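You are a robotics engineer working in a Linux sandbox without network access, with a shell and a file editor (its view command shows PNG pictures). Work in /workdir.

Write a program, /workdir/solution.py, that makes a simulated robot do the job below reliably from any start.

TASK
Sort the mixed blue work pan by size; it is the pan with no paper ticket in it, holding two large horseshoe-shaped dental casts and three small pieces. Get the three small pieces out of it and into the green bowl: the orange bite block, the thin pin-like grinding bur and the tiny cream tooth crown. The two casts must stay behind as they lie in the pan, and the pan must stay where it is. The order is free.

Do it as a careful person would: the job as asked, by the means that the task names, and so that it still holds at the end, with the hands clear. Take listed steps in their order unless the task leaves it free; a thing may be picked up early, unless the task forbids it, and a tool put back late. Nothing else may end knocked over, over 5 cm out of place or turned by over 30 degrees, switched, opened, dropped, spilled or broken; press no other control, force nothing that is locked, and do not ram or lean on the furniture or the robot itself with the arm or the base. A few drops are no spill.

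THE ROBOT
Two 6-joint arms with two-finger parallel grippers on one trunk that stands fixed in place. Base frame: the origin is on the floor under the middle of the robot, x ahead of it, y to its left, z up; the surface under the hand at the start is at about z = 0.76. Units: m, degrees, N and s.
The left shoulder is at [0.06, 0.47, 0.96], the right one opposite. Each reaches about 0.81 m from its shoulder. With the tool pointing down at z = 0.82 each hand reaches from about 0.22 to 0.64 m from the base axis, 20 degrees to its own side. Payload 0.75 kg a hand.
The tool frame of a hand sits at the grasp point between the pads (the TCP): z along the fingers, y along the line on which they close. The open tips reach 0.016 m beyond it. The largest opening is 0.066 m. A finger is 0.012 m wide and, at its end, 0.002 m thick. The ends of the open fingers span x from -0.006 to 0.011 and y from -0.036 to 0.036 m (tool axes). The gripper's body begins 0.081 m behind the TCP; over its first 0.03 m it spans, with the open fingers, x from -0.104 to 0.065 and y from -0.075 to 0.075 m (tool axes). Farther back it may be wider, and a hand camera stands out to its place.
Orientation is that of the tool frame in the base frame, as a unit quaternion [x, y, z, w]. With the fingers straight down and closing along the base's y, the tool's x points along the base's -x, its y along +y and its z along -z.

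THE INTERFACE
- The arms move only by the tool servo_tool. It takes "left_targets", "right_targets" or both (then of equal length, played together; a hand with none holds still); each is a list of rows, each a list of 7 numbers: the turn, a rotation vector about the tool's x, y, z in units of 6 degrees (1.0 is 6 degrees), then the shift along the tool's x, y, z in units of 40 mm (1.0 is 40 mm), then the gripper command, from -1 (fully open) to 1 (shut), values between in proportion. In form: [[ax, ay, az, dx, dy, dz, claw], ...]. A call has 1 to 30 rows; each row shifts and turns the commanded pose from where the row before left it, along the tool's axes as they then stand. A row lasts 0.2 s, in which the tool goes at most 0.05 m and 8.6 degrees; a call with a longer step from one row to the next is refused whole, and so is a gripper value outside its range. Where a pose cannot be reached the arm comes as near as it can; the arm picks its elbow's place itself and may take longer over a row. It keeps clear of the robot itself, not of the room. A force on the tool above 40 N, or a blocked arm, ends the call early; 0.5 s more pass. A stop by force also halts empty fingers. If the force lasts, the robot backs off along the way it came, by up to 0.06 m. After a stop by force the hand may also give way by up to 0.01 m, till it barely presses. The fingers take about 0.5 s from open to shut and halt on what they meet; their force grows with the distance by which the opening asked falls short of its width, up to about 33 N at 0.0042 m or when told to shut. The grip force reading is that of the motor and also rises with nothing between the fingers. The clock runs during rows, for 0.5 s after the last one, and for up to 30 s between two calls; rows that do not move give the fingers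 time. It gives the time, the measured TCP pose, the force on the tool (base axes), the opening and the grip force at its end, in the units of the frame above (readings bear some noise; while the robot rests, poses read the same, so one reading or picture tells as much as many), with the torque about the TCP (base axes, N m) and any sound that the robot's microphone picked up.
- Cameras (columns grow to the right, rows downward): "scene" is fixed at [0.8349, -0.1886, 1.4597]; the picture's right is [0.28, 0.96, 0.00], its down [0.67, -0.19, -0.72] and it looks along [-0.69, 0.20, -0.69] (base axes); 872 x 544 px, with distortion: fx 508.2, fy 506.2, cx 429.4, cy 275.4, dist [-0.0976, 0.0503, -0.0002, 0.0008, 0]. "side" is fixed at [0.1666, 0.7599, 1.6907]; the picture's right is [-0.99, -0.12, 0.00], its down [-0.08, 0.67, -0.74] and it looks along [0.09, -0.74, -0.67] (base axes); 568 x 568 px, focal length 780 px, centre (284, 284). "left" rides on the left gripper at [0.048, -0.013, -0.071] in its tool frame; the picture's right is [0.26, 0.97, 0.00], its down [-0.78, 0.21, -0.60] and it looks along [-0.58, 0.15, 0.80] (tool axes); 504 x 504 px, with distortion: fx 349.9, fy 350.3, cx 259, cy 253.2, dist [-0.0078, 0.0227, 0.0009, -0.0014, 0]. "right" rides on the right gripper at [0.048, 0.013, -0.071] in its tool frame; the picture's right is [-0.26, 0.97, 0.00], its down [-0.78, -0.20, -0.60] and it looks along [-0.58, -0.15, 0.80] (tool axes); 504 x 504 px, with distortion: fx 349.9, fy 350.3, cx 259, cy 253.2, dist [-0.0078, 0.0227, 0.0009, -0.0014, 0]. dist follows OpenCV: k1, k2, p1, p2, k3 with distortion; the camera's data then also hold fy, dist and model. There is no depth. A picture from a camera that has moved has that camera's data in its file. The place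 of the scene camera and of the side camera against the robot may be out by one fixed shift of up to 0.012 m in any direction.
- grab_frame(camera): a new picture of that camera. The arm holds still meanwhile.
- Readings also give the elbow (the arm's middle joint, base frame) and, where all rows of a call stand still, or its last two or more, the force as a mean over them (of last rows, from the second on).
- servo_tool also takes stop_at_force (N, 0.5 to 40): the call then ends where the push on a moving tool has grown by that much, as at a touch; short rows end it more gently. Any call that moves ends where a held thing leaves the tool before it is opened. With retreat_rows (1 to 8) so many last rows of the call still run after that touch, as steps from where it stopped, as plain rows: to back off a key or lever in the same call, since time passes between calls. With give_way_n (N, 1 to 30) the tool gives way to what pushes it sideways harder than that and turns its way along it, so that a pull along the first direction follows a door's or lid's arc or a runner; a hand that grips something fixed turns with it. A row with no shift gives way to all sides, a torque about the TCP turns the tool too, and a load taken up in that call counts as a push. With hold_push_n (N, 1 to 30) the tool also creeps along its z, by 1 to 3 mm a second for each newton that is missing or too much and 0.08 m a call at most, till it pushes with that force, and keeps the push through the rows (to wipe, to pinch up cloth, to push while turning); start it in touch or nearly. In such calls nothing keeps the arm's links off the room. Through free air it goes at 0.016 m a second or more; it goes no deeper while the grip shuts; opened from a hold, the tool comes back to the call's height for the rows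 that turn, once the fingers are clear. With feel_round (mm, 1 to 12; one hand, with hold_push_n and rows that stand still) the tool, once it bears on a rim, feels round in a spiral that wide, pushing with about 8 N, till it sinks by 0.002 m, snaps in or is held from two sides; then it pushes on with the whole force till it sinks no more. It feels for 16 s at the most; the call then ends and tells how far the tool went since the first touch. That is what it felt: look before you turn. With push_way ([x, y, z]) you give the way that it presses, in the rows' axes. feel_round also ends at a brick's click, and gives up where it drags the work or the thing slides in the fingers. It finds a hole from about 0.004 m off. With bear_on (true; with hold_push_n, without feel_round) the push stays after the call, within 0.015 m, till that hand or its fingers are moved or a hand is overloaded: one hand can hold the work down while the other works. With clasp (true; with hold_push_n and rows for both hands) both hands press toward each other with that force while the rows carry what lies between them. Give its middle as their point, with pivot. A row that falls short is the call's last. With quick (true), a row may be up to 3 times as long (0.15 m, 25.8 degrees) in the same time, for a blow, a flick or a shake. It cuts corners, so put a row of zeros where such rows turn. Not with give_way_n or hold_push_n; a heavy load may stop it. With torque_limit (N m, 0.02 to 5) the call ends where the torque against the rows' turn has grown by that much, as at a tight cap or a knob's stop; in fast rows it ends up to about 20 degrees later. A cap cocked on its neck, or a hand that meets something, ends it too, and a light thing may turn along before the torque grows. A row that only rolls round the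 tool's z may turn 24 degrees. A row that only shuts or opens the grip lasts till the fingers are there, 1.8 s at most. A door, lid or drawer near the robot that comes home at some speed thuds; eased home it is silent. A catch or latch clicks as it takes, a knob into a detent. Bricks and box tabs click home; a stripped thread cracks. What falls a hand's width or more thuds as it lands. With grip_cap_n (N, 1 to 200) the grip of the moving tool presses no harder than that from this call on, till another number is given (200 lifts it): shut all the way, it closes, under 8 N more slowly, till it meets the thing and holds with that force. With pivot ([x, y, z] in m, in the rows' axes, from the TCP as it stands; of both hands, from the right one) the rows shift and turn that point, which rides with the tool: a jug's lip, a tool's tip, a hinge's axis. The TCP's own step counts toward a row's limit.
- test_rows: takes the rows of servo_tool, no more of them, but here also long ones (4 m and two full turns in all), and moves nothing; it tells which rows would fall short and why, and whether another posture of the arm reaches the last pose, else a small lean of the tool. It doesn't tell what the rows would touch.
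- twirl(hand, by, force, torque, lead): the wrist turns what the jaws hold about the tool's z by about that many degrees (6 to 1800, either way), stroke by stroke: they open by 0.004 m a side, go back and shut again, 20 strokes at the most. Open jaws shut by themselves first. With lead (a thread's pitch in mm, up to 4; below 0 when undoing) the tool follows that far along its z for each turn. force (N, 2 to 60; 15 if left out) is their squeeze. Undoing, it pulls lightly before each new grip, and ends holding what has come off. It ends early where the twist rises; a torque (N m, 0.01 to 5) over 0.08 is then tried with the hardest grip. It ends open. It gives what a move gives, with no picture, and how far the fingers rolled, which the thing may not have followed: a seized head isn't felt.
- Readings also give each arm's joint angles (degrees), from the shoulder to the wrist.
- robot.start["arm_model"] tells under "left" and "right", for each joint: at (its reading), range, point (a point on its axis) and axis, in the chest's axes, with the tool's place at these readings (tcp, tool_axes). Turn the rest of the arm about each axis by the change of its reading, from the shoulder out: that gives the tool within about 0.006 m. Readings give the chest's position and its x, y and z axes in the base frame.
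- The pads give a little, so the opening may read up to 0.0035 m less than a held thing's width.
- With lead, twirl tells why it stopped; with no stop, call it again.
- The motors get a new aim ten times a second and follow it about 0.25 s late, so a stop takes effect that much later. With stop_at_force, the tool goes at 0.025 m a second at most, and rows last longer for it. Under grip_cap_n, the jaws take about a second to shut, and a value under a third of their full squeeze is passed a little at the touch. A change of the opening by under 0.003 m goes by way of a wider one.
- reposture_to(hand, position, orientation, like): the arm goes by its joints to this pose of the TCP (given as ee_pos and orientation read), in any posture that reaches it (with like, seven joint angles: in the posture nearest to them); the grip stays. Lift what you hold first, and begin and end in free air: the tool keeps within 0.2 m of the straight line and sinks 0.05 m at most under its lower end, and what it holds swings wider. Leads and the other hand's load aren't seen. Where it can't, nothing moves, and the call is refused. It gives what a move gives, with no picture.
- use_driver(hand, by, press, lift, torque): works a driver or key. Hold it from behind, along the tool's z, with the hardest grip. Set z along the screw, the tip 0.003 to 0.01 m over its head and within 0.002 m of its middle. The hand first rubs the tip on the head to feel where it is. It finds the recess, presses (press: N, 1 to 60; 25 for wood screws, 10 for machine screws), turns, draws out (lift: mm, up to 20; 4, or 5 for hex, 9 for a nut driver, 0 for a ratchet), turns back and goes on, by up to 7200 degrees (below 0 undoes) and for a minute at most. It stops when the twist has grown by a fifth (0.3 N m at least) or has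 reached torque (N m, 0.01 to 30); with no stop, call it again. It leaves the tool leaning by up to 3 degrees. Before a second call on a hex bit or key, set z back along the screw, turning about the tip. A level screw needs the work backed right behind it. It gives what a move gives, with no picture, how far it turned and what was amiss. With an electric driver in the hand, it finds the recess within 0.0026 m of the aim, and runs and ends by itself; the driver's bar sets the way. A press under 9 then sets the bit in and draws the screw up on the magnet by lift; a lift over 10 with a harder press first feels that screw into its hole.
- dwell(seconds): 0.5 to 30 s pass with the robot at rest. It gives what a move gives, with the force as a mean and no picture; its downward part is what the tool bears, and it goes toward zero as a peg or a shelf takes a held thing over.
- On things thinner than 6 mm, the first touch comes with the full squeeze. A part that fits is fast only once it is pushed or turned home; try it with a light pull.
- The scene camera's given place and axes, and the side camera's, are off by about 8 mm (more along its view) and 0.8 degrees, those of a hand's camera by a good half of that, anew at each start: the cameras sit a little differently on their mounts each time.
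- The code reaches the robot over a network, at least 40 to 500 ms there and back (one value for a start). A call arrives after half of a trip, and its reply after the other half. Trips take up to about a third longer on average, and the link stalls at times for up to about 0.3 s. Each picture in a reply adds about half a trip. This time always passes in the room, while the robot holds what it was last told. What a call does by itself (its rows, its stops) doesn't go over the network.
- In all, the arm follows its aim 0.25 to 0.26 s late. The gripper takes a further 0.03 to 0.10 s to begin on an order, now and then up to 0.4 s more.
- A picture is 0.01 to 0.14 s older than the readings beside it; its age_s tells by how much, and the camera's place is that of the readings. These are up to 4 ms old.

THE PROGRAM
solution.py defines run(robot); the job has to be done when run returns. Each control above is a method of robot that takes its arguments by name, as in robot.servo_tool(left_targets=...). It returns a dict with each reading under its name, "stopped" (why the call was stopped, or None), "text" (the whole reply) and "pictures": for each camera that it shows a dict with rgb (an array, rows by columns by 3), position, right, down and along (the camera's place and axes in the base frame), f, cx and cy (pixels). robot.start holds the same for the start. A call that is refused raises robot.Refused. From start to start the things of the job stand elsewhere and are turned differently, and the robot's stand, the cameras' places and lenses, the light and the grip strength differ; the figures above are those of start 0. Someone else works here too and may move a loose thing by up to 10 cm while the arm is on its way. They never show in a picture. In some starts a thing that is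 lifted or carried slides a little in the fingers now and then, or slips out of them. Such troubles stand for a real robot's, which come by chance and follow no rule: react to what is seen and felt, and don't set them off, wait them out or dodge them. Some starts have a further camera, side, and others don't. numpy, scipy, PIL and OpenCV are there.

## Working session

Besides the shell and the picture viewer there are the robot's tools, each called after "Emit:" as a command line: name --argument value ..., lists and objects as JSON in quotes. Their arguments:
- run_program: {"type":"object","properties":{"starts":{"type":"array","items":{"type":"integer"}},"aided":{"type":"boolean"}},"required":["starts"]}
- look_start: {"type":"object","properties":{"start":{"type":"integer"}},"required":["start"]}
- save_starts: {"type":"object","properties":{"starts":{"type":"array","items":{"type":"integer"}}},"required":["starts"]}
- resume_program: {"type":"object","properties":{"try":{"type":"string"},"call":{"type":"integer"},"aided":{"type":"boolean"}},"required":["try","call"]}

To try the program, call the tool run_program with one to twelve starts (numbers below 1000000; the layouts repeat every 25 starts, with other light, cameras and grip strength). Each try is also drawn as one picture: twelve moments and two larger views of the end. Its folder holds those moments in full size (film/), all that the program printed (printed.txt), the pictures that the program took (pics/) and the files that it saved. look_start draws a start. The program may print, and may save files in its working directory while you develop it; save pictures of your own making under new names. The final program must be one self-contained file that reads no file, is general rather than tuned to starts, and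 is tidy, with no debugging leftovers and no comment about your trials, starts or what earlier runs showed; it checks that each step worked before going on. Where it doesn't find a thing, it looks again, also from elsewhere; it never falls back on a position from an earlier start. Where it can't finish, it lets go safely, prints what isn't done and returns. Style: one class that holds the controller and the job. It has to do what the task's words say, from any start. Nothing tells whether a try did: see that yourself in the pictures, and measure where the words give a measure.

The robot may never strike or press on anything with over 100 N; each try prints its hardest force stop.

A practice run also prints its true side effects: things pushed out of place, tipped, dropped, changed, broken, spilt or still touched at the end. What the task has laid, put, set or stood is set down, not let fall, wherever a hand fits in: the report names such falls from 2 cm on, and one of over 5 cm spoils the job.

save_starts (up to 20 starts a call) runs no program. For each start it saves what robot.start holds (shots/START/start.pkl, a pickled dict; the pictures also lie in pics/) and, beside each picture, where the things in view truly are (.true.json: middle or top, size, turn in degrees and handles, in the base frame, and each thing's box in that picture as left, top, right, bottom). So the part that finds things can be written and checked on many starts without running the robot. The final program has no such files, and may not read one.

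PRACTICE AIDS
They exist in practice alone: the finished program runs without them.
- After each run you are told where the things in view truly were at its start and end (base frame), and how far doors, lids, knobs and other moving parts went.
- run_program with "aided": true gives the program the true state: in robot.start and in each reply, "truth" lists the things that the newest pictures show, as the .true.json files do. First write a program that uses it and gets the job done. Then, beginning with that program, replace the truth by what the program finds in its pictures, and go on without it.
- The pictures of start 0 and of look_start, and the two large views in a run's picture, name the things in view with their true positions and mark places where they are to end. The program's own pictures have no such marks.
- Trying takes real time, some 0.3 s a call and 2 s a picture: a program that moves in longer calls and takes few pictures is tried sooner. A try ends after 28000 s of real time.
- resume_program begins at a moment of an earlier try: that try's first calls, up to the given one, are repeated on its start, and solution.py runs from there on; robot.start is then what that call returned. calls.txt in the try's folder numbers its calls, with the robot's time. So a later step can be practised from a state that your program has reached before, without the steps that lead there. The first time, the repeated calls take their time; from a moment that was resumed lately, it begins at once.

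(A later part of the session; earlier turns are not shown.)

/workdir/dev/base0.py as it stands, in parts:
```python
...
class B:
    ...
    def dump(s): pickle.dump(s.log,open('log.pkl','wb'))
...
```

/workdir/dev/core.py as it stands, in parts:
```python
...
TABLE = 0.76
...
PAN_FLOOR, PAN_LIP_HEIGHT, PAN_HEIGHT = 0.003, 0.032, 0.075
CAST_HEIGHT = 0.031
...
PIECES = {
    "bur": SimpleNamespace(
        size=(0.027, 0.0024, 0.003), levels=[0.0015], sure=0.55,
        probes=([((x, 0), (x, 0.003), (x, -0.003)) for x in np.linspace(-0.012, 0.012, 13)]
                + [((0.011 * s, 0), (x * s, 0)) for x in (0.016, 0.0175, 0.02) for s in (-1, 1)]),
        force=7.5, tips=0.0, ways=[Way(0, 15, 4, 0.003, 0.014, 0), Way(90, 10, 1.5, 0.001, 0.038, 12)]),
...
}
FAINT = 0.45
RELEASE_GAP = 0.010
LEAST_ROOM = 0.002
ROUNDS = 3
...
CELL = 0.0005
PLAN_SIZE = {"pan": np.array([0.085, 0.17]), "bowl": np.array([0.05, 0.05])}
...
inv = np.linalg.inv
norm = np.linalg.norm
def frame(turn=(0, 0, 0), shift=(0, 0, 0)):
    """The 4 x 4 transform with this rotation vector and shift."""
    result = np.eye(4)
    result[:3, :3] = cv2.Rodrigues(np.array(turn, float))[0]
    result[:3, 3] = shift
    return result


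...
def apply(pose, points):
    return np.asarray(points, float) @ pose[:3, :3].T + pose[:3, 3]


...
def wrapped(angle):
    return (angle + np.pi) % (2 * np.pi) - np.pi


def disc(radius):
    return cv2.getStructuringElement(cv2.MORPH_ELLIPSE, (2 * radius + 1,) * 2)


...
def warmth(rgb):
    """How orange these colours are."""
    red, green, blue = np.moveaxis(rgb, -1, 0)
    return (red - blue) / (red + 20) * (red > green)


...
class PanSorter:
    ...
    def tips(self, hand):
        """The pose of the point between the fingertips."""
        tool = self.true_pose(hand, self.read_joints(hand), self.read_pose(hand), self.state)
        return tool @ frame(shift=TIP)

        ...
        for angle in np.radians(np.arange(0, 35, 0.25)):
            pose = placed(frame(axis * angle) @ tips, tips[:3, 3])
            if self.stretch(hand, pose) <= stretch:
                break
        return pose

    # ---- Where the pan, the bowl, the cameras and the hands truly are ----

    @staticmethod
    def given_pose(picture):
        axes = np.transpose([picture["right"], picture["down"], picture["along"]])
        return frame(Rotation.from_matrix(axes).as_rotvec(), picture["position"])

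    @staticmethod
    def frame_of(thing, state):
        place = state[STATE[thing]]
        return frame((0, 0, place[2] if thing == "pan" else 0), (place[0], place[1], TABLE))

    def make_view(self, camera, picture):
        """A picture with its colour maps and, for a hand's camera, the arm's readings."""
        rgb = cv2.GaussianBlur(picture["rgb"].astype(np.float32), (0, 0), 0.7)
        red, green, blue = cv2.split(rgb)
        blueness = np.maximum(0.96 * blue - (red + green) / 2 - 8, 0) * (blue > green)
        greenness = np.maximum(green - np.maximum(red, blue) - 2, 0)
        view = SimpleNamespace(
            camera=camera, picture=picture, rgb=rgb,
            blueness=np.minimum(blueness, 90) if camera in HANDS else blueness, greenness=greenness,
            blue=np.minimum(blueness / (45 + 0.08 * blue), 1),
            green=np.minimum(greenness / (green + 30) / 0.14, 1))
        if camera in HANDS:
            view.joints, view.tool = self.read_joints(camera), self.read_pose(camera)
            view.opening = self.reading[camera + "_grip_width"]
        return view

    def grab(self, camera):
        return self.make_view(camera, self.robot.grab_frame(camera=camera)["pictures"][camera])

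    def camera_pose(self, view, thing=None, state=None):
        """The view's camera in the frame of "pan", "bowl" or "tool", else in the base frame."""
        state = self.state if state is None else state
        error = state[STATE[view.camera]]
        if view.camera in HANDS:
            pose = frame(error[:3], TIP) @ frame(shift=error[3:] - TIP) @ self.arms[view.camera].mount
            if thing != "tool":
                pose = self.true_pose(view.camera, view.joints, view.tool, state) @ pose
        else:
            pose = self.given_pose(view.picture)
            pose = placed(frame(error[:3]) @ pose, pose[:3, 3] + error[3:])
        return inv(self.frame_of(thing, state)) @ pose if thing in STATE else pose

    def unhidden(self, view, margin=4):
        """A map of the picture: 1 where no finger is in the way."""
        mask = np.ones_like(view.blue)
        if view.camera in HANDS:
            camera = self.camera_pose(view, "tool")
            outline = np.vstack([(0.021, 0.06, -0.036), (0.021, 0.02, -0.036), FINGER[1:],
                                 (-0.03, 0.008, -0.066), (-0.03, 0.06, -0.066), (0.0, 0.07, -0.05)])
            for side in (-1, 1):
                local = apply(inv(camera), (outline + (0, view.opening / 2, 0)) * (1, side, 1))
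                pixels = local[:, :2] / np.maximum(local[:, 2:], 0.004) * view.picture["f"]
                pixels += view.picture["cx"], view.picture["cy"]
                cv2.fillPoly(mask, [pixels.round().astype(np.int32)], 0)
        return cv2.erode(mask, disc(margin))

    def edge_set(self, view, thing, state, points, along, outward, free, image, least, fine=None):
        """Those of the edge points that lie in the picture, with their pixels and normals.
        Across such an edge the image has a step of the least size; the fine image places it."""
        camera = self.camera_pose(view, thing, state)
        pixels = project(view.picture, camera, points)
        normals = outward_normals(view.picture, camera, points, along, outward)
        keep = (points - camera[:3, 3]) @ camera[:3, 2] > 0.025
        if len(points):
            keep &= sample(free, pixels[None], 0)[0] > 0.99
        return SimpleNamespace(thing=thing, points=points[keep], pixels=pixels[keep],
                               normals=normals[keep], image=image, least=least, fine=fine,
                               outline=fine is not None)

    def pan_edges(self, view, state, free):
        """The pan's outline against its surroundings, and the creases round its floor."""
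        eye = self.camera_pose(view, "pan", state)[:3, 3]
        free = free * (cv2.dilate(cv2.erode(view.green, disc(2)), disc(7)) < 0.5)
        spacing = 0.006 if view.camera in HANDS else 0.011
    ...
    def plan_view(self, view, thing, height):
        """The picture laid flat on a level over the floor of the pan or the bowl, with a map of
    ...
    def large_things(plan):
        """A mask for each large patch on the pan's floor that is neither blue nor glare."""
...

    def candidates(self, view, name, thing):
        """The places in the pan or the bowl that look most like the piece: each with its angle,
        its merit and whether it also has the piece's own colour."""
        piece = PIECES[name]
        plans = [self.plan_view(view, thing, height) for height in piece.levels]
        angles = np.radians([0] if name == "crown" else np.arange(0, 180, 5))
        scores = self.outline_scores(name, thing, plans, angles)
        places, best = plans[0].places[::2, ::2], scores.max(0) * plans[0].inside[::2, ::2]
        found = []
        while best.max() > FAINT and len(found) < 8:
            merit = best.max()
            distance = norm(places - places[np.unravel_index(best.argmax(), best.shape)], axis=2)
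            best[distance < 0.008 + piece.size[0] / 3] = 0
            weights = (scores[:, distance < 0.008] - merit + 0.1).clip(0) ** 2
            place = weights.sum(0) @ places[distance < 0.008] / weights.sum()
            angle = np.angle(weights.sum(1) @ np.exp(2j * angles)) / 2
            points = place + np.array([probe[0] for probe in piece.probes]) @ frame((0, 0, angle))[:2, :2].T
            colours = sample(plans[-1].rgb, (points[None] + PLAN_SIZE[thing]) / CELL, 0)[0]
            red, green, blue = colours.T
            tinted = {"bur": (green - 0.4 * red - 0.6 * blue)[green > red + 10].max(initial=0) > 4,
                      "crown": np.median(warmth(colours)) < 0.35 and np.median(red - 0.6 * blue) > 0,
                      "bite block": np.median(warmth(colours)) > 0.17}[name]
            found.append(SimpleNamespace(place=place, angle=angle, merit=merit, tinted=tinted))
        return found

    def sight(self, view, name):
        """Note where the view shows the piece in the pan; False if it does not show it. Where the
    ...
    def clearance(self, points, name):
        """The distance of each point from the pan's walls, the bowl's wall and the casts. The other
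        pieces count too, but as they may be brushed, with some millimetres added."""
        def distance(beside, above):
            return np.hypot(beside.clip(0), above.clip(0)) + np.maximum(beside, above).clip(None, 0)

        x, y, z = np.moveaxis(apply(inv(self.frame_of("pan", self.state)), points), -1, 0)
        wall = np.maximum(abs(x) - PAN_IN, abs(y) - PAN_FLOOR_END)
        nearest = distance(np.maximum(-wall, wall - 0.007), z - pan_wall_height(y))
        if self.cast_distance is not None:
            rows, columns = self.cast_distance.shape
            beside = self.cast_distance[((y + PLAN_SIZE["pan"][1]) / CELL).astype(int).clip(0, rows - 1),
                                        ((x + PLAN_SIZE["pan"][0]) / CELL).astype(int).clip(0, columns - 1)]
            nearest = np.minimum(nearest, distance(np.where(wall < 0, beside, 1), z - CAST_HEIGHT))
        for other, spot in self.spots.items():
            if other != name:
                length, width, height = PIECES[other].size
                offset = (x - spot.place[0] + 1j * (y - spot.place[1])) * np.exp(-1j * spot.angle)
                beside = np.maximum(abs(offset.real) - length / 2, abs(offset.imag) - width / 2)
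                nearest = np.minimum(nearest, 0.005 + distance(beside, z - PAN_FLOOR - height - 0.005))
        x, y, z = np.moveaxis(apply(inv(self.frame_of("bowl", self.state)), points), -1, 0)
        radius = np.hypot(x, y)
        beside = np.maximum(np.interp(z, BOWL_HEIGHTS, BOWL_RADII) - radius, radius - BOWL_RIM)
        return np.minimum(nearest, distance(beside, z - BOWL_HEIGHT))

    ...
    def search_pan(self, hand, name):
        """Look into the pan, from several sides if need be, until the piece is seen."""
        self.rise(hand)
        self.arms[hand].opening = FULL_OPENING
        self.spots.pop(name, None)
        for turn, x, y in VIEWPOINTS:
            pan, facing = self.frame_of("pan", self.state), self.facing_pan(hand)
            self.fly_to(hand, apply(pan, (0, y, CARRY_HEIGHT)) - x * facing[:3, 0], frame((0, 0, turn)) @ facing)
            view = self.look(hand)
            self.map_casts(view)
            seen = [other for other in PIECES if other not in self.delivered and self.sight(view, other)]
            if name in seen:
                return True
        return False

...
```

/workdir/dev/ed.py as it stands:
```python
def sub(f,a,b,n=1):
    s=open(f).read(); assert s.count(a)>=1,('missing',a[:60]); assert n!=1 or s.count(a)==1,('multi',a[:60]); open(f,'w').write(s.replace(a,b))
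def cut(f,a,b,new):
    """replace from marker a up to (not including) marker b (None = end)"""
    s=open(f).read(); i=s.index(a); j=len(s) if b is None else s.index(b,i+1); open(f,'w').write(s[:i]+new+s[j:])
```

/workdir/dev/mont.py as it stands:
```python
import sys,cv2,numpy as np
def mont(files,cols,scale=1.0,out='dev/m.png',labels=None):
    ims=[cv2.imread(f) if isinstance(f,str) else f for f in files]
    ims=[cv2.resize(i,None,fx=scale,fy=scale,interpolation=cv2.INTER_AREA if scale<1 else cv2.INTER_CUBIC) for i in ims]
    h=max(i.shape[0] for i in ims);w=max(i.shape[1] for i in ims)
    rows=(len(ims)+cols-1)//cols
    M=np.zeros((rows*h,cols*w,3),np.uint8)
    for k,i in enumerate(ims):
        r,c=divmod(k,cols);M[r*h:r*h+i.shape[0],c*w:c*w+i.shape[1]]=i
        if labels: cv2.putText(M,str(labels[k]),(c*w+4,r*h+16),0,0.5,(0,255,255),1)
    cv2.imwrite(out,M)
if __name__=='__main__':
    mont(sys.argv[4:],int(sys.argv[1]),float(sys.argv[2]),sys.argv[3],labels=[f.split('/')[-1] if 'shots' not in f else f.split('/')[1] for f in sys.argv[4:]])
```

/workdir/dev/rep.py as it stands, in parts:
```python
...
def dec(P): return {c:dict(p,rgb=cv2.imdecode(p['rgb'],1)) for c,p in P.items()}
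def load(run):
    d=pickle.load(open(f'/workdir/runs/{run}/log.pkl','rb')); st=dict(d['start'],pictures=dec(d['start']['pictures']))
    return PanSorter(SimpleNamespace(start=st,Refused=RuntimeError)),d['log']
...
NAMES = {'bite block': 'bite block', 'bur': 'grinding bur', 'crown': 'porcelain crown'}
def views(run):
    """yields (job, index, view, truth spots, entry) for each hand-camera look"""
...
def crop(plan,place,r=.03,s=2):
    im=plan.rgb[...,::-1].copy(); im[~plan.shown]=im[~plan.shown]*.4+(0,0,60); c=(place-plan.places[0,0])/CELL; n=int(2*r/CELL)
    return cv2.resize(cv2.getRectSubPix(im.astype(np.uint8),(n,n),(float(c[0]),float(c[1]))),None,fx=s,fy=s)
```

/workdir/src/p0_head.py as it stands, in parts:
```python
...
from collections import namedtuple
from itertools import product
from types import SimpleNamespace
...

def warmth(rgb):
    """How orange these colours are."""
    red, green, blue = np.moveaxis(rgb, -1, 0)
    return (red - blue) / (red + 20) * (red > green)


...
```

```bash
cd /workdir; export OMP_NUM_THREADS=1; cat > dev/v1.py <<'E'
"""v1.py name:run:call ... : picture, plan crop and candidates"""
import sys; sys.path.insert(0,'dev')
from rep import *
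np.set_printoptions(precision=1,suppress=True)
want={}
for a in sys.argv[1:]:
    n,r,c=a.split(':'); want.setdefault(r,{})[int(c)]={'bi':'bite block','bu':'bur','cr':'crown'}[n]
top=[];bot=[]
for run,W in want.items():
    j,log=load(run); T={}
    for i,e in enumerate(log):
        for t in e['o'].get('truth') or []: T[t['name']]=t
        if i+1 not in W: continue
        name=W[i+1]; h=e['kw']['camera']; j.reading=e['reading']; j.state=e['after']; v=j.make_view(h,dec(e['o']['pictures'])[h])
        tp=np.zeros(2);ta=0
        if NAMES[name] in T and 'blue work pan' in T:
            P=T['blue work pan']; tp=apply(inv(frame((0,0,np.radians(P['yaw'])),(*P['centre'][:2],TABLE))),T[NAMES[name]]['centre'])[:2]; ta=(T[NAMES[name]]['yaw']-P['yaw']+90*(name=='bur'))
        C=j.candidates(v,name,'pan')
        print(run,i+1,name,'true',tp*1e3,'%.0f'%((ta+90)%180-90),[(s.place*1e3,round(np.degrees(s.angle)),round(float(s.merit),2),bool(s.tinted)) for s in C[:3]])
        top.append(cv2.resize(v.picture['rgb'][...,::-1],(360,360))); bot.append(cv2.resize(crop(j.plan_view(v,'pan',PIECES[name].levels[-1]),tp if tp.any() else C[0].place),(360,360)))
cv2.imwrite('dev/m1.png',np.vstack([np.hstack(top),np.hstack(bot)]))
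E
python3 dev/v1.py bu:014_start30:95 bu:014_start30:186 bu:014_start30:383 bu:014_start28:200 bu:014_start28:352 cr:014_start28:499
```

```text
014_start30 95 bur true [-13.  55.] 0 [(array([27.3,  5.3]), 45, 0.75, False), (array([-13.9,  52.2]), 14, 0.63, False), (array([37. , 14.8]), 45, 0.48, False)]
014_start30 186 bur true [-13.9  55.2] 0 [(array([-10.2,  55.2]), 14, 0.62, False), (array([41.6, 22.6]), 50, 0.52, False)]
014_start30 383 bur true [-37.6 135.7] -6 [(array([ 65.2, 140.6]), 51, 0.48, False)]
014_start28 200 bur true [-2. 47.] -87 [(array([ 30.2, 148.7]), 75, 0.59, False)]
014_start28 352 bur true [ 3. 41.] -11 [(array([ 54.4, 133. ]), 62, 0.56, False)]
014_start28 499 crown true [ -3. 127.] 6 [(array([ -1. , 128.8]), 0, 0.46, True)]
```

View /workdir/dev/m1.png

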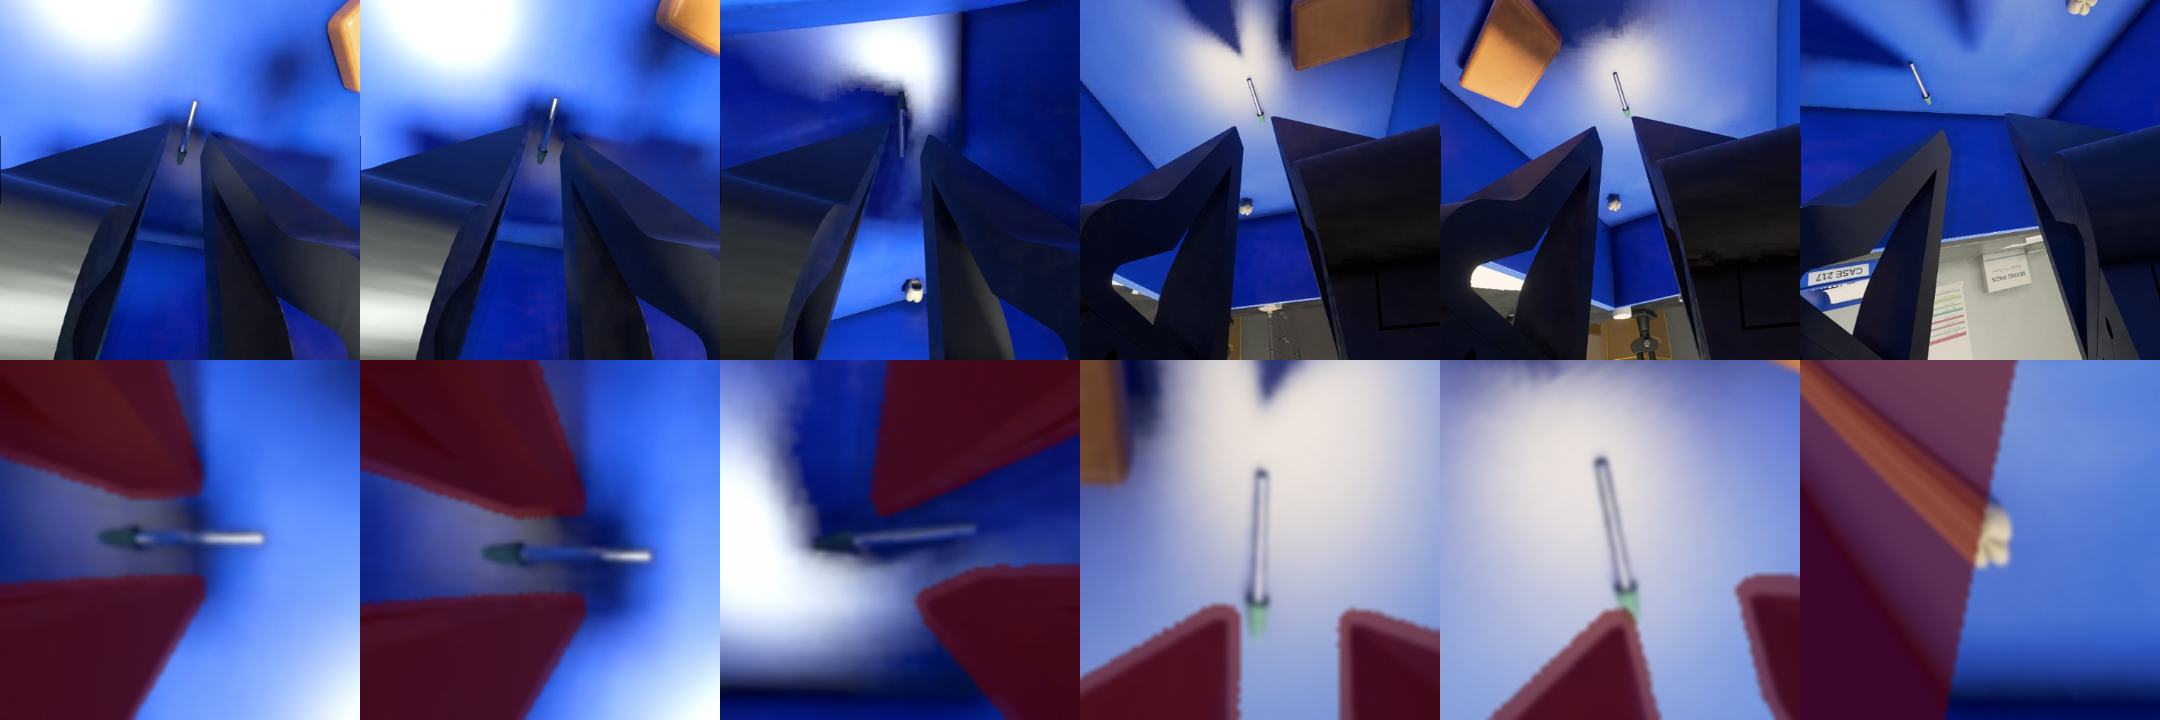

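```bash
cd /workdir; export OMP_NUM_THREADS=1; cat dev/d3.py; cat dev/d3.sh; cat > dev/g1.py <<'E'
import sys,glob; sys.path.insert(0,'dev')
from rep import *
out=[]
for run in sys.argv[2:]:
    run=run.split('/')[-1]
    for k,(j,i,v,S,e) in enumerate(views(run)):
        if any(e['holds'].values()) or 'in_bowl' in e['stack']: continue
        if run.startswith('012') and k%3: continue
        plan=j.plan_view(v,'pan',.008)
        if plan.shown.sum()<2000: continue
        for m in j.large_things(plan):
            P=plan.places[m]; kind='glare'
            for c in ((-.03,-.119),(.034,-.065)):
                if (norm(P-c,axis=1)<.04).mean()>.25: kind='cast'
            if ('pan','bite block') in S and (norm(P-S['pan','bite block'].place,axis=1)<.028).mean()>.4: kind='block'
            if np.median(warmth(plan.rgb[m]))>.3: kind='block'
            g=cv2.morphologyEx(plan.rgb,cv2.MORPH_GRADIENT,disc(3)).max(2)
            ok=cv2.erode((plan.shown&plan.inside).astype(np.uint8),disc(4))>0
            b=(cv2.morphologyEx(m.astype(np.uint8),cv2.MORPH_GRADIENT,disc(1))>0)&ok
            if b.sum()<10: b=m
            x,y,w,h=cv2.boundingRect(m.astype(np.uint8))
            im=plan.rgb[...,::-1].astype(np.uint8).copy(); im[b]=(0,0,255)
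            out.append((run,i,kind,m.sum()*.25,np.percentile(g[b],[25,50,75]),np.percentile(g[m],[25,50,75]),np.median(plan.rgb[m],0),cv2.resize(im[max(y-15,0):y+h+15,max(x-15,0):x+w+15],(110,110))))
pickle.dump(out,open(sys.argv[1],'wb'))
E
(python3 dev/g1.py /tmp/g1.pkl runs/010* runs/011* runs/012* runs/014_start28 & python3 dev/g1.py /tmp/g2.pkl runs/013* runs/014_start29 runs/014_start3* runs/009* runs/006*; wait) 2>&1 | tail -5
python3 - <<'E'
import pickle,numpy as np,cv2
np.set_printoptions(precision=0,suppress=True)
O=pickle.load(open('/tmp/g1.pkl','rb'))+pickle.load(open('/tmp/g2.pkl','rb'))
for k in('cast','block','glare'):
    A=[o for o in O if o[2]==k]; print(k,len(A),'edge med',np.percentile([o[4][1] for o in A],[0,1,5,25,50,75,95,100]),'inner med',np.percentile([o[5][1] for o in A],[0,1,5,25,50,75,95,100]))
G=sorted([o for o in O if o[2]=='glare'],key=lambda o:-o[4][1]); C=sorted([o for o in O if o[2]!='glare'],key=lambda o:o[4][1])
def row(L):
    r=[]
    for o in L:
        im=o[7].copy(); cv2.putText(im,'%d/%d'%(o[4][1],o[5][1]),(2,12),0,.45,(0,255,0),1); r.append(im)
    return np.hstack(r+[r[0]*0]*(16-len(r)))
cv2.imwrite('/workdir/dev/m1.png',np.vstack([row(G[:16]),row(G[16:32]),row(G[32::max(1,len(G[32:])//15)][:16]),row(C[:16]),row(C[16:32]),row(C[32:48])]))
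E
```

```text
# d3.py <name> <thing> [runs prefix]: evaluates candidates() on logged views
import sys; sys.path.insert(0,'dev')
from rep import *
from mont import mont
import glob,os,time
name,thing=sys.argv[1:3]; first=sys.argv[3] if len(sys.argv)>3 else '005'
runs=[os.path.basename(r) for r in sorted(glob.glob('runs/*')) if os.path.exists(r+'/log.pkl') and os.path.basename(r)[:3]>=first]
T=[];F=[];E=[];t0=time.time();n=0
for run in runs:
    for j,i,v,S,e in views(run):
        if e['holds'][v.camera] or (bool({'check_bowl','in_bowl'}&set(e['stack'])))!=(thing=='bowl') or (run=='010_start8' and i>105) or 'bring' in e['stack']: continue
        if thing=='bowl' and name!='bite block' and ('bowl','bite block') in S: continue
        lab=f"{run[1:3]}s{run[9:]}#{i} z{(j.tips(v.camera)[2,3]-TABLE)*1e3:.0f}"; s=S.get((thing,name)); n+=1
        plan=j.plan_view(v,thing,PIECES[name].levels[-1]); C=j.candidates(v,name,thing)
        vis=s is not None and plan.shown[tuple(((s.place+PLAN_SIZE[thing])/CELL).astype(int)[::-1].clip(0,np.array(plan.shown.shape)-1))]
        t=[c for c in C if s is not None and norm(c.place-s.place)<.012]; search='search_pan' in e['stack'] or thing=='bowl'
        if vis:
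            m=t[0].merit if t else 0; tin=bool(t and t[0].tinted)
            T.append((m-(PIECES[name].sure-FAINT+.3*(not tin and thing=='pan'))*search,f"{lab} {m:.2f}{'' if tin else '-'}{'S' if search else ''}",crop(plan,s.place,.035,1)))
            if t: E.append((norm(t[0].place-s.place)*1e3,lab))
        for c in C:
            if not any(c is x for x in t) and (c.tinted or thing=='bowl'): F.append((c.merit,f"{lab} {c.merit:.2f}{'S' if search else ''}",crop(plan,c.place,.035,1)))
T.sort(key=lambda r:r[0]); F.sort(key=lambda r:-r[0]); E.sort(reverse=True)
print(name,thing,'n',n,'vis',len(T),'time %.2f'%((time.time()-t0)/n)); print(' true low',[r[1] for r in T[:8]]); print(' false',[r[1] for r in F[:8]]); print(' err med %.1f'%E[len(E)//2][0],[(round(float(a),1),b) for a,b in E[:4]])
mont([r[2] for r in T[:8]+F[:8]],8,1,f'dev/m_{name[:2]}.png',['T'+r[1].split()[-1] for r in T[:8]]+['F'+r[1].split()[-1] for r in F[:8]])
cd /workdir; export OMP_NUM_THREADS=1
(python dev/d3.py bur $@ > /tmp/a 2>&1 &  python dev/d3.py crown $@; python dev/d3.py 'bite block' $@; wait; cat /tmp/a); python dev/mont.py 1 1 dev/m1.png dev/m_bu.png dev/m_cr.png dev/m_bi.png
cast 610 edge med [  9.  20.  25.  50.  79. 113. 158. 226.] inner med [ 6. 13. 16. 24. 29. 42. 58. 77.]
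block 474 edge med [  6.  17.  59. 103. 131. 154. 175. 192.] inner med [ 3.  4.  6. 10. 13. 18. 31. 49.]
glare 94 edge med [  3.   3.   5.   7.   9.  83. 148. 176.] inner med [ 2.  2.  3.  3.  4. 14. 63. 88.]
```

View /workdir/dev/m1.png

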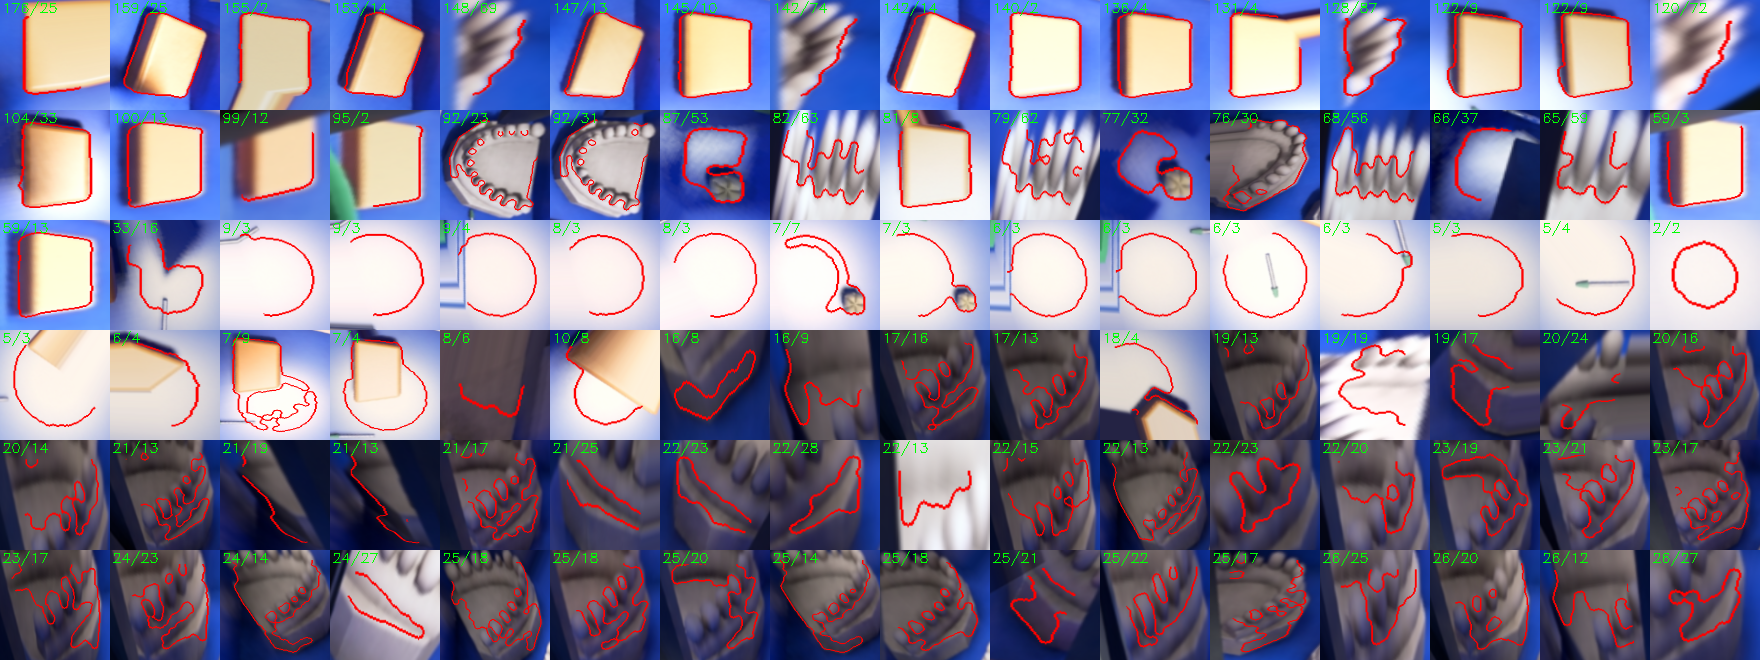

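```bash
cd /workdir; export OMP_NUM_THREADS=1; cp dev/core.py dev/core_old.py; cat > /tmp/e2.py <<'E'
import sys; sys.path.insert(0,'/workdir/dev')
from ed import *
D,J='/workdir/src/p3_det.py','/workdir/src/p5_job.py'
cut(D,'    @staticmethod\n    def large_things','    def candidates(','''    @staticmethod
    def large_things(plan):
        """A mask for each large patch on the pan's floor that is not blue and, unlike glare, has sharp edges."""
        red, _, blue = cv2.split(plan.rgb)
        around = cv2.morphologyEx(blue, cv2.MORPH_CLOSE, disc(20))
        grey = (red + 5) / (blue + 5)
        mask = (((red > 0.72 * blue) & (blue < 0.88 * around)) | (red > blue + 6)
                | (grey > cv2.morphologyEx(grey, cv2.MORPH_OPEN, disc(20)) + 0.3))
        mask = cv2.morphologyEx(mask.astype(np.uint8), cv2.MORPH_CLOSE, disc(3))
        cores = cv2.morphologyEx(mask * (plan.shown & plan.inside), cv2.MORPH_OPEN, disc(4))
        count, labels, stats, _ = cv2.connectedComponentsWithStats(cores)
        patches = [labels == i for i in range(1, count) if stats[i, cv2.CC_STAT_AREA] * CELL ** 2 > 3e-4]
        sharpness = cv2.morphologyEx(plan.rgb, cv2.MORPH_GRADIENT, disc(3)).max(2)
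        edge = cv2.erode(cores, disc(1)) < cores
        return [patch for patch in patches if np.percentile(sharpness[patch & edge], 40) > 14]

    def beside_piece(self, name, x, y):
        """How far these places in the pan lie outside the piece's footprint."""
        spot, (length, width, _) = self.spots[name], PIECES[name].size
        offset = (x - spot.place[0] + 1j * (y - spot.place[1])) * np.exp(-1j * spot.angle)
        return np.maximum(abs(offset.real) - length / 2, abs(offset.imag) - width / 2)

    def map_casts(self, view):
        """Add the large pale things in this view to the map of what the fingers must avoid."""
        plan = self.plan_view(view, "pan", CAST_HEIGHT / 2)
        if "bite block" in self.spots:
            plan.inside &= self.beside_piece("bite block", *cv2.split(plan.places)) > 0.006
        cast = np.zeros_like(plan.shown)
        for patch in self.large_things(plan):
            if np.median(warmth(plan.rgb[patch])) < 0.2:
                cast |= patch
        self.cast_votes = np.clip(self.cast_votes + 2.0 * cast - plan.shown, -0.5, 1.5)
        self.cast_distance = CELL * cv2.distanceTransform((self.cast_votes <= 0).astype(np.uint8), cv2.DIST_L2, 3)

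    def outline_scores(self, name, thing, plans, angles):
        """For each angle and every second cell, how well the piece's outline stands out there.
        Its probes on the piece are to be paler and greyer than those on the floor beside them; the
        bur, which mirrors what is round it, may also show as a thin line of any colour."""
        piece, layers = PIECES[name], []
        for plan in plans:
            red, green, blue = cv2.split(plan.rgb)
            own, other, share = (blue, (red + green) / 2, 0.7) if thing == "pan" else (green, red, 1.0)
            thin = abs(plan.rgb - cv2.medianBlur(plan.rgb.astype(np.uint8), 15)).max(2)
            cues = [share * other - own, 200 * (other + 5) / (own + 5), THIN * cv2.GaussianBlur(thin, (0, 0), BLUR)]
            layers.append(np.where(plan.shown, cues, np.nan))
        on_piece = np.min(layers, 0)
        on_floor = np.minimum(on_piece[[0, 1, 2, 1]], np.array([np.inf, np.inf, np.inf, 145], np.float32)[:, None, None])
        if thing == "pan" and name != "bite block":
            for patch in self.large_things(plans[-1]):
                on_floor[:, patch] = np.inf
        margin, (rows, columns) = 64, plans[0].shown.shape
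        on_piece, on_floor = (np.pad(maps, ((0, 0), (margin, margin), (margin, margin)), constant_values=np.nan)
                              for maps in (on_piece[[0, 1, 2, 1]], on_floor))

        scores = np.zeros((len(angles), *plans[0].shown[::2, ::2].shape), np.float32)
        for score, angle in zip(scores, angles):
            for probe in piece.probes:
                cells = (np.array(probe) @ frame((0, 0, angle))[:2, :2].T / CELL).round().astype(int) + margin
                on, *beside = (np.s_[:, y:y + rows:2, x:x + columns:2] for x, y in cells)
                paler, greyer, thinner, grey_enough = np.min([on_piece[on] - on_floor[near] for near in beside], 0)
                contrast = np.minimum(np.maximum(paler, greyer) if name == "bur" else paler, grey_enough)
                contrast = (np.maximum(contrast, thinner) if name == "bur" else contrast).clip(-5)
                score += np.nan_to_num(contrast / (abs(contrast) + 12), nan=0.25)
        return scores / len(piece.probes)

''')
sub('/workdir/src/p4_move.py','''        for other, spot in self.spots.items():
            if other != name:
                length, width, height = PIECES[other].size
                offset = (x - spot.place[0] + 1j * (y - spot.place[1])) * np.exp(-1j * spot.angle)
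                beside = np.maximum(abs(offset.real) - length / 2, abs(offset.imag) - width / 2)
                nearest = np.minimum(nearest, 0.005 + distance(beside, z - PAN_FLOOR - height - 0.005))
''','''        for other in self.spots.keys() - {name}:
            above = z - PAN_FLOOR - PIECES[other].size[2] - 0.005
            nearest = np.minimum(nearest, 0.005 + distance(self.beside_piece(other, x, y), above))
''')
sub(J,'''            self.map_casts(view)
            seen = [other for other in PIECES if other not in self.delivered and self.sight(view, other)]
''','''            seen = [other for other in PIECES if other not in self.delivered and self.sight(view, other)]
            self.map_casts(view)
''')
sub('/workdir/src/p0_head.py','FAINT = 0.45\n','FAINT = 0.45\nTHIN, BLUR = 1.5, 1.2\n')
E
python3 /tmp/e2.py; dev/mk.sh
cat > dev/mkbur.py <<'E'
# caches the plan views (with truth) for quick detector tests
import sys,glob; sys.path.insert(0,'dev')
from rep import *
out=[]
for run in sys.argv[2:]:
    run=run.split('/')[-1]
    for k,(j,i,v,S,e) in enumerate(views(run)):
        if any(e['holds'].values()) or 'bring' in e['stack'] or (run=='010_start8' and i>105) or (run=='012_start11' and 170<i<214): continue
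        thing='bowl' if {'check_bowl','in_bowl'}&set(e['stack']) else 'pan'
        if run.startswith('012') and k%2: continue
        if not S and run[:3]!='013': continue
        P={h:j.plan_view(v,thing,h) for h in (.0015,.002,.008,.011)}
        for p in P.values(): p.rgb=p.rgb.astype(np.float16); p.places=None
        out.append(dict(lab=f"{run[1:3]}s{run[9:]}#{i} z{(j.tips(v.camera)[2,3]-TABLE)*1e3:.0f}",thing=thing,S=S,P=P,search='search_pan' in e['stack'] or thing=='bowl',run=run))
pickle.dump(out,open(sys.argv[1],'wb')); print(len(out))
E
(python3 dev/mkbur.py /tmp/s0.pkl runs/010* runs/011* runs/012* runs/014_start28 & python3 dev/mkbur.py /tmp/s1.pkl  runs/014_start29 runs/014_start3* runs/009* runs/006* runs/005*; wait) 2>&1 | tail; ls -la /tmp/s?.pkl; free -g
```

```text
Still running in the background as job /tmp/bash_jobs.1000/7d07ed6d4cd5 (pid 5431).
```

```bash
cat /tmp/bash_jobs.1000/7d07ed6d4cd5/stdout /tmp/bash_jobs.1000/7d07ed6d4cd5/stderr
```

```text
bash: line 239:  5442 Killed                     python3 dev/mkbur.py /tmp/s1.pkl runs/014_start29 runs/014_start3* runs/009* runs/006* runs/005*
-rw-r--r-- 1 agent agent 1152231457 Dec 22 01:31 /tmp/s1.pkl
               total        used        free      shared  buff/cache   available
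Mem:               3           0           3           0           0           3
Swap:              0           0           0
```

```bash
cd /workdir; export OMP_NUM_THREADS=1; rm -f /tmp/s?.pkl; cat > dev/mkbur.py <<'E'
# caches the plan views (with truth) for quick detector tests
import sys,glob; sys.path.insert(0,'dev')
from rep import *
f=open(sys.argv[1],'wb'); n=0
for run in sys.argv[2:]:
    run=run.split('/')[-1]
    for k,(j,i,v,S,e) in enumerate(views(run)):
        if any(e['holds'].values()) or 'bring' in e['stack'] or (run=='010_start8' and i>105) or (run=='012_start11' and 170<i<214): continue
        thing='bowl' if {'check_bowl','in_bowl'}&set(e['stack']) else 'pan'
        if (run.startswith('012') and k%2) or not S: continue
        P={}
        for h in (.0015,.002,.008,.011):
            p=j.plan_view(v,thing,h); P[h]=cv2.imencode('.png',np.dstack([p.rgb.round(),p.shown*1+p.inside*2]).astype(np.uint8))[1]
        pickle.dump(dict(lab=f"{run[1:3]}s{run[9:]}#{i} z{(j.tips(v.camera)[2,3]-TABLE)*1e3:.0f}",thing=thing,S=S,P=P,search='search_pan' in e['stack'] or thing=='bowl',run=run),f); n+=1
print(n)
E
cat > dev/ev.py <<'E'
# ev.py name tag [K=V ...]: detector on the cached plans
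import sys; sys.path.insert(0,'dev')
from rep import *
from mont import mont
import time,glob
name=sys.argv[1]; tag=sys.argv[2]; mod=core
for a in sys.argv[3:]:
    if a=='old': import core_old as mod
    else: k,v=a.split('='); setattr(core,k,eval(v))
G={t:np.dstack(np.meshgrid(*(np.arange(-h,h,CELL) for h in PLAN_SIZE[t]))) for t in PLAN_SIZE}
class J(mod.PanSorter):
    def __init__(s): pass
    def plan_view(s,d,thing,h):
        im=cv2.imdecode(d['P'][h],-1); return SimpleNamespace(rgb=im[...,:3].astype(np.float32),shown=im[...,3]&1>0,inside=im[...,3]&2>0,places=G[thing])
def stream():
    for f in sorted(glob.glob('/tmp/s?.pkl')):
        f=open(f,'rb')
        while 1:
            try: yield pickle.load(f)
            except EOFError: break
j=J(); R=[]; t0=time.time()
for n,d in enumerate(stream()):
    thing=d['thing']; s=d['S'].get((thing,name))
    if thing=='bowl' and name!='bite block' and ('bowl','bite block') in d['S']: continue
    plan=j.plan_view(d,thing,PIECES[name].levels[-1])
    vis=s is not None and plan.shown[tuple(((s.place+PLAN_SIZE[thing])/CELL).astype(int)[::-1].clip(0,np.array(plan.shown.shape)-1))]
    if not vis and not d['search']: continue
    C=j.candidates(d,name,thing); t=[c for c in C if s is not None and norm(c.place-s.place)<.012]
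    F=[c for c in C if not any(c is x for x in t) and (c.tinted or thing=='bowl')]
    R.append(dict(lab=d['lab'],thing=thing,search=d['search'],vis=vis,s=s,t=t[0] if t else None,F=F,im=crop(plan,s.place,.03,1) if vis else None,fim=crop(plan,F[0].place,.03,1) if F else None))
pickle.dump(R,open(f'/tmp/ev_{tag}.pkl','wb')); print('n',len(R),'time %.2f'%((time.time()-t0)/len(R)))
E
cat > dev/evs.py <<'E'
import sys; sys.path.insert(0,'dev')
from rep import *
from mont import mont
name=sys.argv[1]; np.set_printoptions(precision=2,suppress=True)
for tag in sys.argv[2:]:
    R=pickle.load(open(f'/tmp/ev_{tag}.pkl','rb')); print('==',tag)
    for thing,search in (('pan',True),('pan',False),('bowl',True)):
        A=[r for r in R if r['thing']==thing and r['search']==search and r['vis']]
        m=np.array([r['t'].merit if r['t'] else 0 for r in A]); ti=np.array([bool(r['t'] and r['t'].tinted) for r in A])
        T=[r for r in A if r['t']]; an=np.array([abs(np.degrees(wrapped(2*(r['t'].angle-r['s'].angle))/2)) for r in T])
        F=sorted([r['F'][0].merit for r in R if r['thing']==thing and r['search']==search and r['F']])[::-1]
        print(thing,'search' if search else 'track',len(A),'missed',(m==0).sum(),'sure&tinted',((m>PIECES[name].sure)&ti).sum(),'merit pct',np.percentile(m,[2,5,10,50]),'ang>8:',(an>8).sum(),'false',np.array(F[:6]))
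A=sorted([r for r in R if r['vis']],key=lambda r:(r['t'].merit if r['t'] else 0)-.2*(r['search'] and r['thing']=='pan' and not(r['t'] and r['t'].tinted)))[:24]
B=sorted([r for r in R if r['F']],key=lambda r:-r['F'][0].merit)[:12]
mont([r['im'] for r in A]+[r['fim'] for r in B],12,1,'dev/m1.png',[('%.2f'%r['t'].merit+'-'*(not r['t'].tinted) if r['t'] else '0')+'S'*r['search'] for r in A]+['F%.2f'%r['F'][0].merit for r in B])
print([r['lab'] for r in A[:12]]); print([r['lab'] for r in B[:8]])
E
(python3 dev/mkbur.py /tmp/s0.pkl runs/010* runs/011* runs/012* runs/014_start28 & python3 dev/mkbur.py /tmp/s1.pkl  runs/014_start29 runs/014_start3* runs/009* runs/006*; wait) 2>&1 | tail; ls -la /tmp/s?.pkl
```

```text
319
360
-rw-r--r-- 1 agent agent 271323004 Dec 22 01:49 /tmp/s0.pkl
-rw-r--r-- 1 agent agent 310450005 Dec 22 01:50 /tmp/s1.pkl
```

```bash
cd /workdir; export OMP_NUM_THREADS=1; (python3 dev/ev.py bur old old & python3 dev/ev.py bur new; wait); python3 dev/evs.py bur old new
```

```text
Still running in the background as job /tmp/bash_jobs.1000/030cf3f56d99 (pid 5625).
```

View /workdir/dev/m1.png

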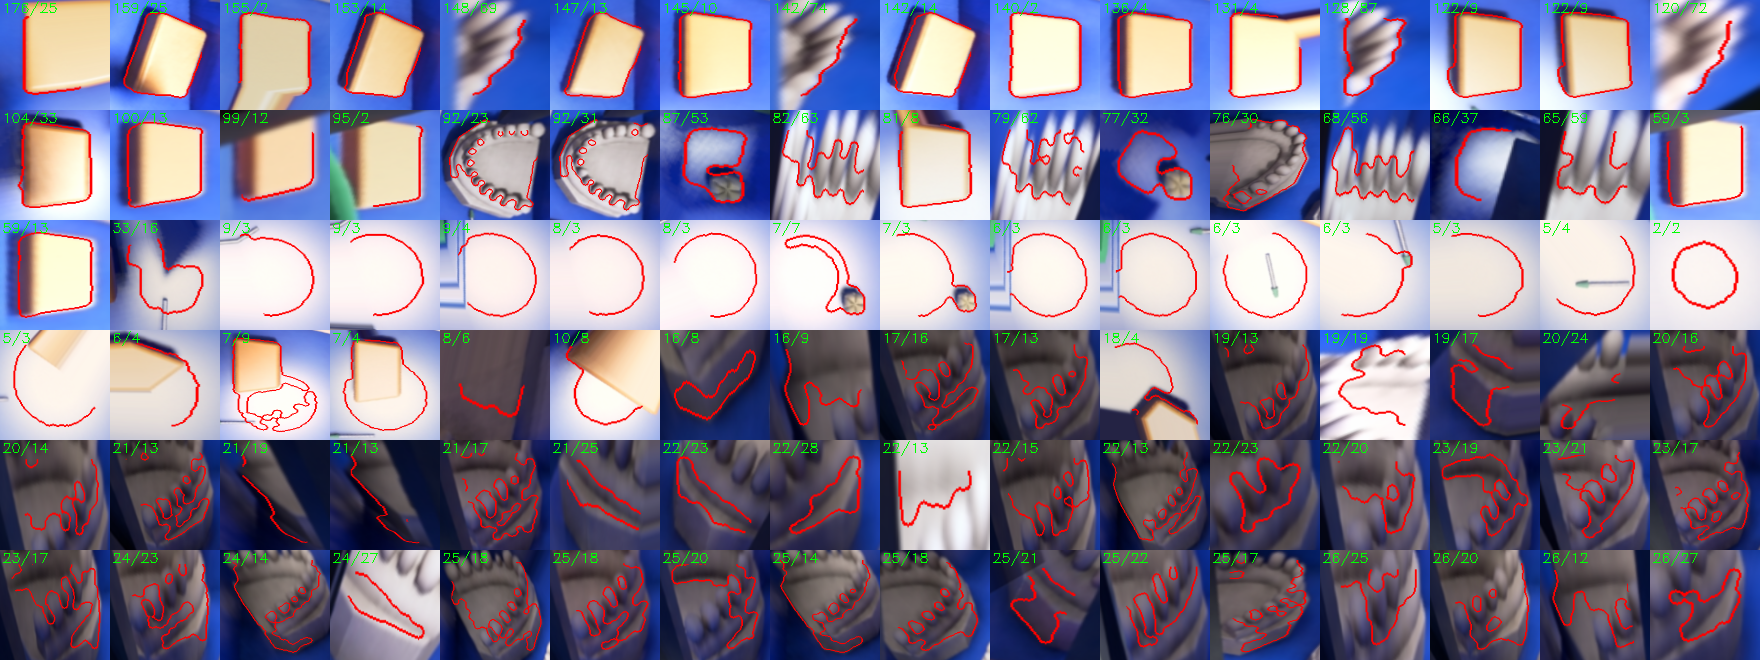

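```bash
cat /tmp/bash_jobs.1000/030cf3f56d99/stdout /tmp/bash_jobs.1000/030cf3f56d99/stderr; ps aux | grep ev.py | head
```

```text
n 490 time 2.43
agent     5836  0.0  0.0   4320  2688 ?        S    02:10   0:00 grep ev.py
```

```bash
sleep 60; cat /tmp/bash_jobs.1000/030cf3f56d99/stdout /tmp/bash_jobs.1000/030cf3f56d99/stderr; ps aux | grep ev.py | head -3; cd /workdir; export OMP_NUM_THREADS=1; python3 - <<'E'
import sys; sys.path.insert(0,'dev')
import numpy as np, time
a=np.random.rand(4,808,468).astype(np.float32)
t=time.time()
for i in range(100): b=a[:,3:683:2,5:345:2]-a[:,4:684:2,7:347:2]
print(time.time()-t)
c=b[0].copy();t=time.time()
for i in range(100): np.nan_to_num(c/(abs(c)+12),nan=.25)
print(time.time()-t)
t=time.time()
for i in range(100): np.min([b,b],0)
print(time.time()-t)
E
```

```text
n 490 time 2.43
agent     5983  0.0  0.0   4320  2664 ?        S    02:18   0:00 grep ev.py
0.13067960739135742
0.022855520248413086
0.034334659576416016
```

```bash
cd /workdir; export OMP_NUM_THREADS=1; pkill -f 'dev/ev.py'; sleep 2; cat > /tmp/e3.py <<'E'
import sys; sys.path.insert(0,'/workdir/dev')
from ed import *
D='/workdir/src/p3_det.py'
cut(D,'        on_piece = np.min(layers, 0)','    def candidates(','''        on_piece = np.min(layers, 0)[[0, 1, 2, 1]]
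        on_floor = on_piece.copy()
        on_floor[3] = np.minimum(on_floor[3], 145)
        if thing == "pan" and name != "bite block":
            for patch in self.large_things(plans[-1]):
                on_floor[:, patch] = np.inf
        on_piece, on_floor = shifter(on_piece), shifter(on_floor)

        scores = np.zeros((len(angles), *plans[0].shown[::2, ::2].shape), np.float32)
        for score, angle in zip(scores, angles):
            for probe in piece.probes:
                on, *beside = (np.array(probe) @ frame((0, 0, angle))[:2, :2].T / CELL).round().astype(int)
                paler, greyer, thinner, grey_enough = on_piece(on) - reduce(np.maximum, map(on_floor, beside))
                if name == "bur":
                    contrast = np.maximum(np.minimum(np.maximum(paler, greyer), grey_enough), thinner).clip(-5)
                else:
                    contrast = np.minimum(paler, grey_enough).clip(-5)
                score += np.where(np.isnan(contrast), 0.25, contrast / (abs(contrast) + 12))
        return scores / len(piece.probes)

''')
H='/workdir/src/p0_head.py'
sub(H,'from itertools import product','from functools import reduce\nfrom itertools import product')
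sub(H,'def warmth(rgb):','''def shifter(maps, margin=64):
    """A function that gives every second cell of these maps, shifted by some cells in x and y."""
    rows, columns = maps[0, ::2, ::2].shape
    padded = np.pad(maps, ((0, 0), (margin, margin), (margin, margin)), constant_values=np.nan)
    quarters = {(x, y): padded[:, y::2, x::2].copy() for x in (0, 1) for y in (0, 1)}

    def shifted(cells):
        x, y = cells + margin
        return quarters[x % 2, y % 2][:, y // 2:y // 2 + rows, x // 2:x // 2 + columns]
    return shifted


def warmth(rgb):''')
E
python3 /tmp/e3.py; dev/mk.sh; cat > /tmp/prof.py <<'E'
import sys; sys.path.insert(0,'dev')
from rep import *
import cProfile,pstats
for j,i,v,S,e in views('013_start14'):
    if 'search_pan' in e['stack']: break
cProfile.run("[j.candidates(v,n,'pan') for n in PIECES]",'/tmp/p'); pstats.Stats('/tmp/p').sort_stats('tottime').print_stats(8)
E
python3 /tmp/prof.py | tail -18 | cut -c1-150
```

```text
Tue Dec 22 02:18:56 2026    /tmp/p

         32631 function calls in 4.458 seconds

   Ordered by: internal time
   List reduced from 202 to 8 due to restriction <8>

   ncalls  tottime  percall  cumtime  percall filename:lineno(function)
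        3    1.393    0.464    2.728    0.909 /workdir/dev/core.py:737(outline_scores)
       10    0.885    0.089    1.071    0.107 /workdir/dev/core.py:230(pan_hit)
       10    0.326    0.033    0.326    0.033 {morphologyEx}
        5    0.278    0.056    0.278    0.056 {medianBlur}
     1508    0.195    0.000    0.210    0.000 {built-in method _functools.reduce}
      176    0.188    0.001    0.188    0.001 {method 'reduce' of 'numpy.ufunc' objects}
        5    0.152    0.030    0.166    0.033 /workdir/dev/core.py:175(project)
```

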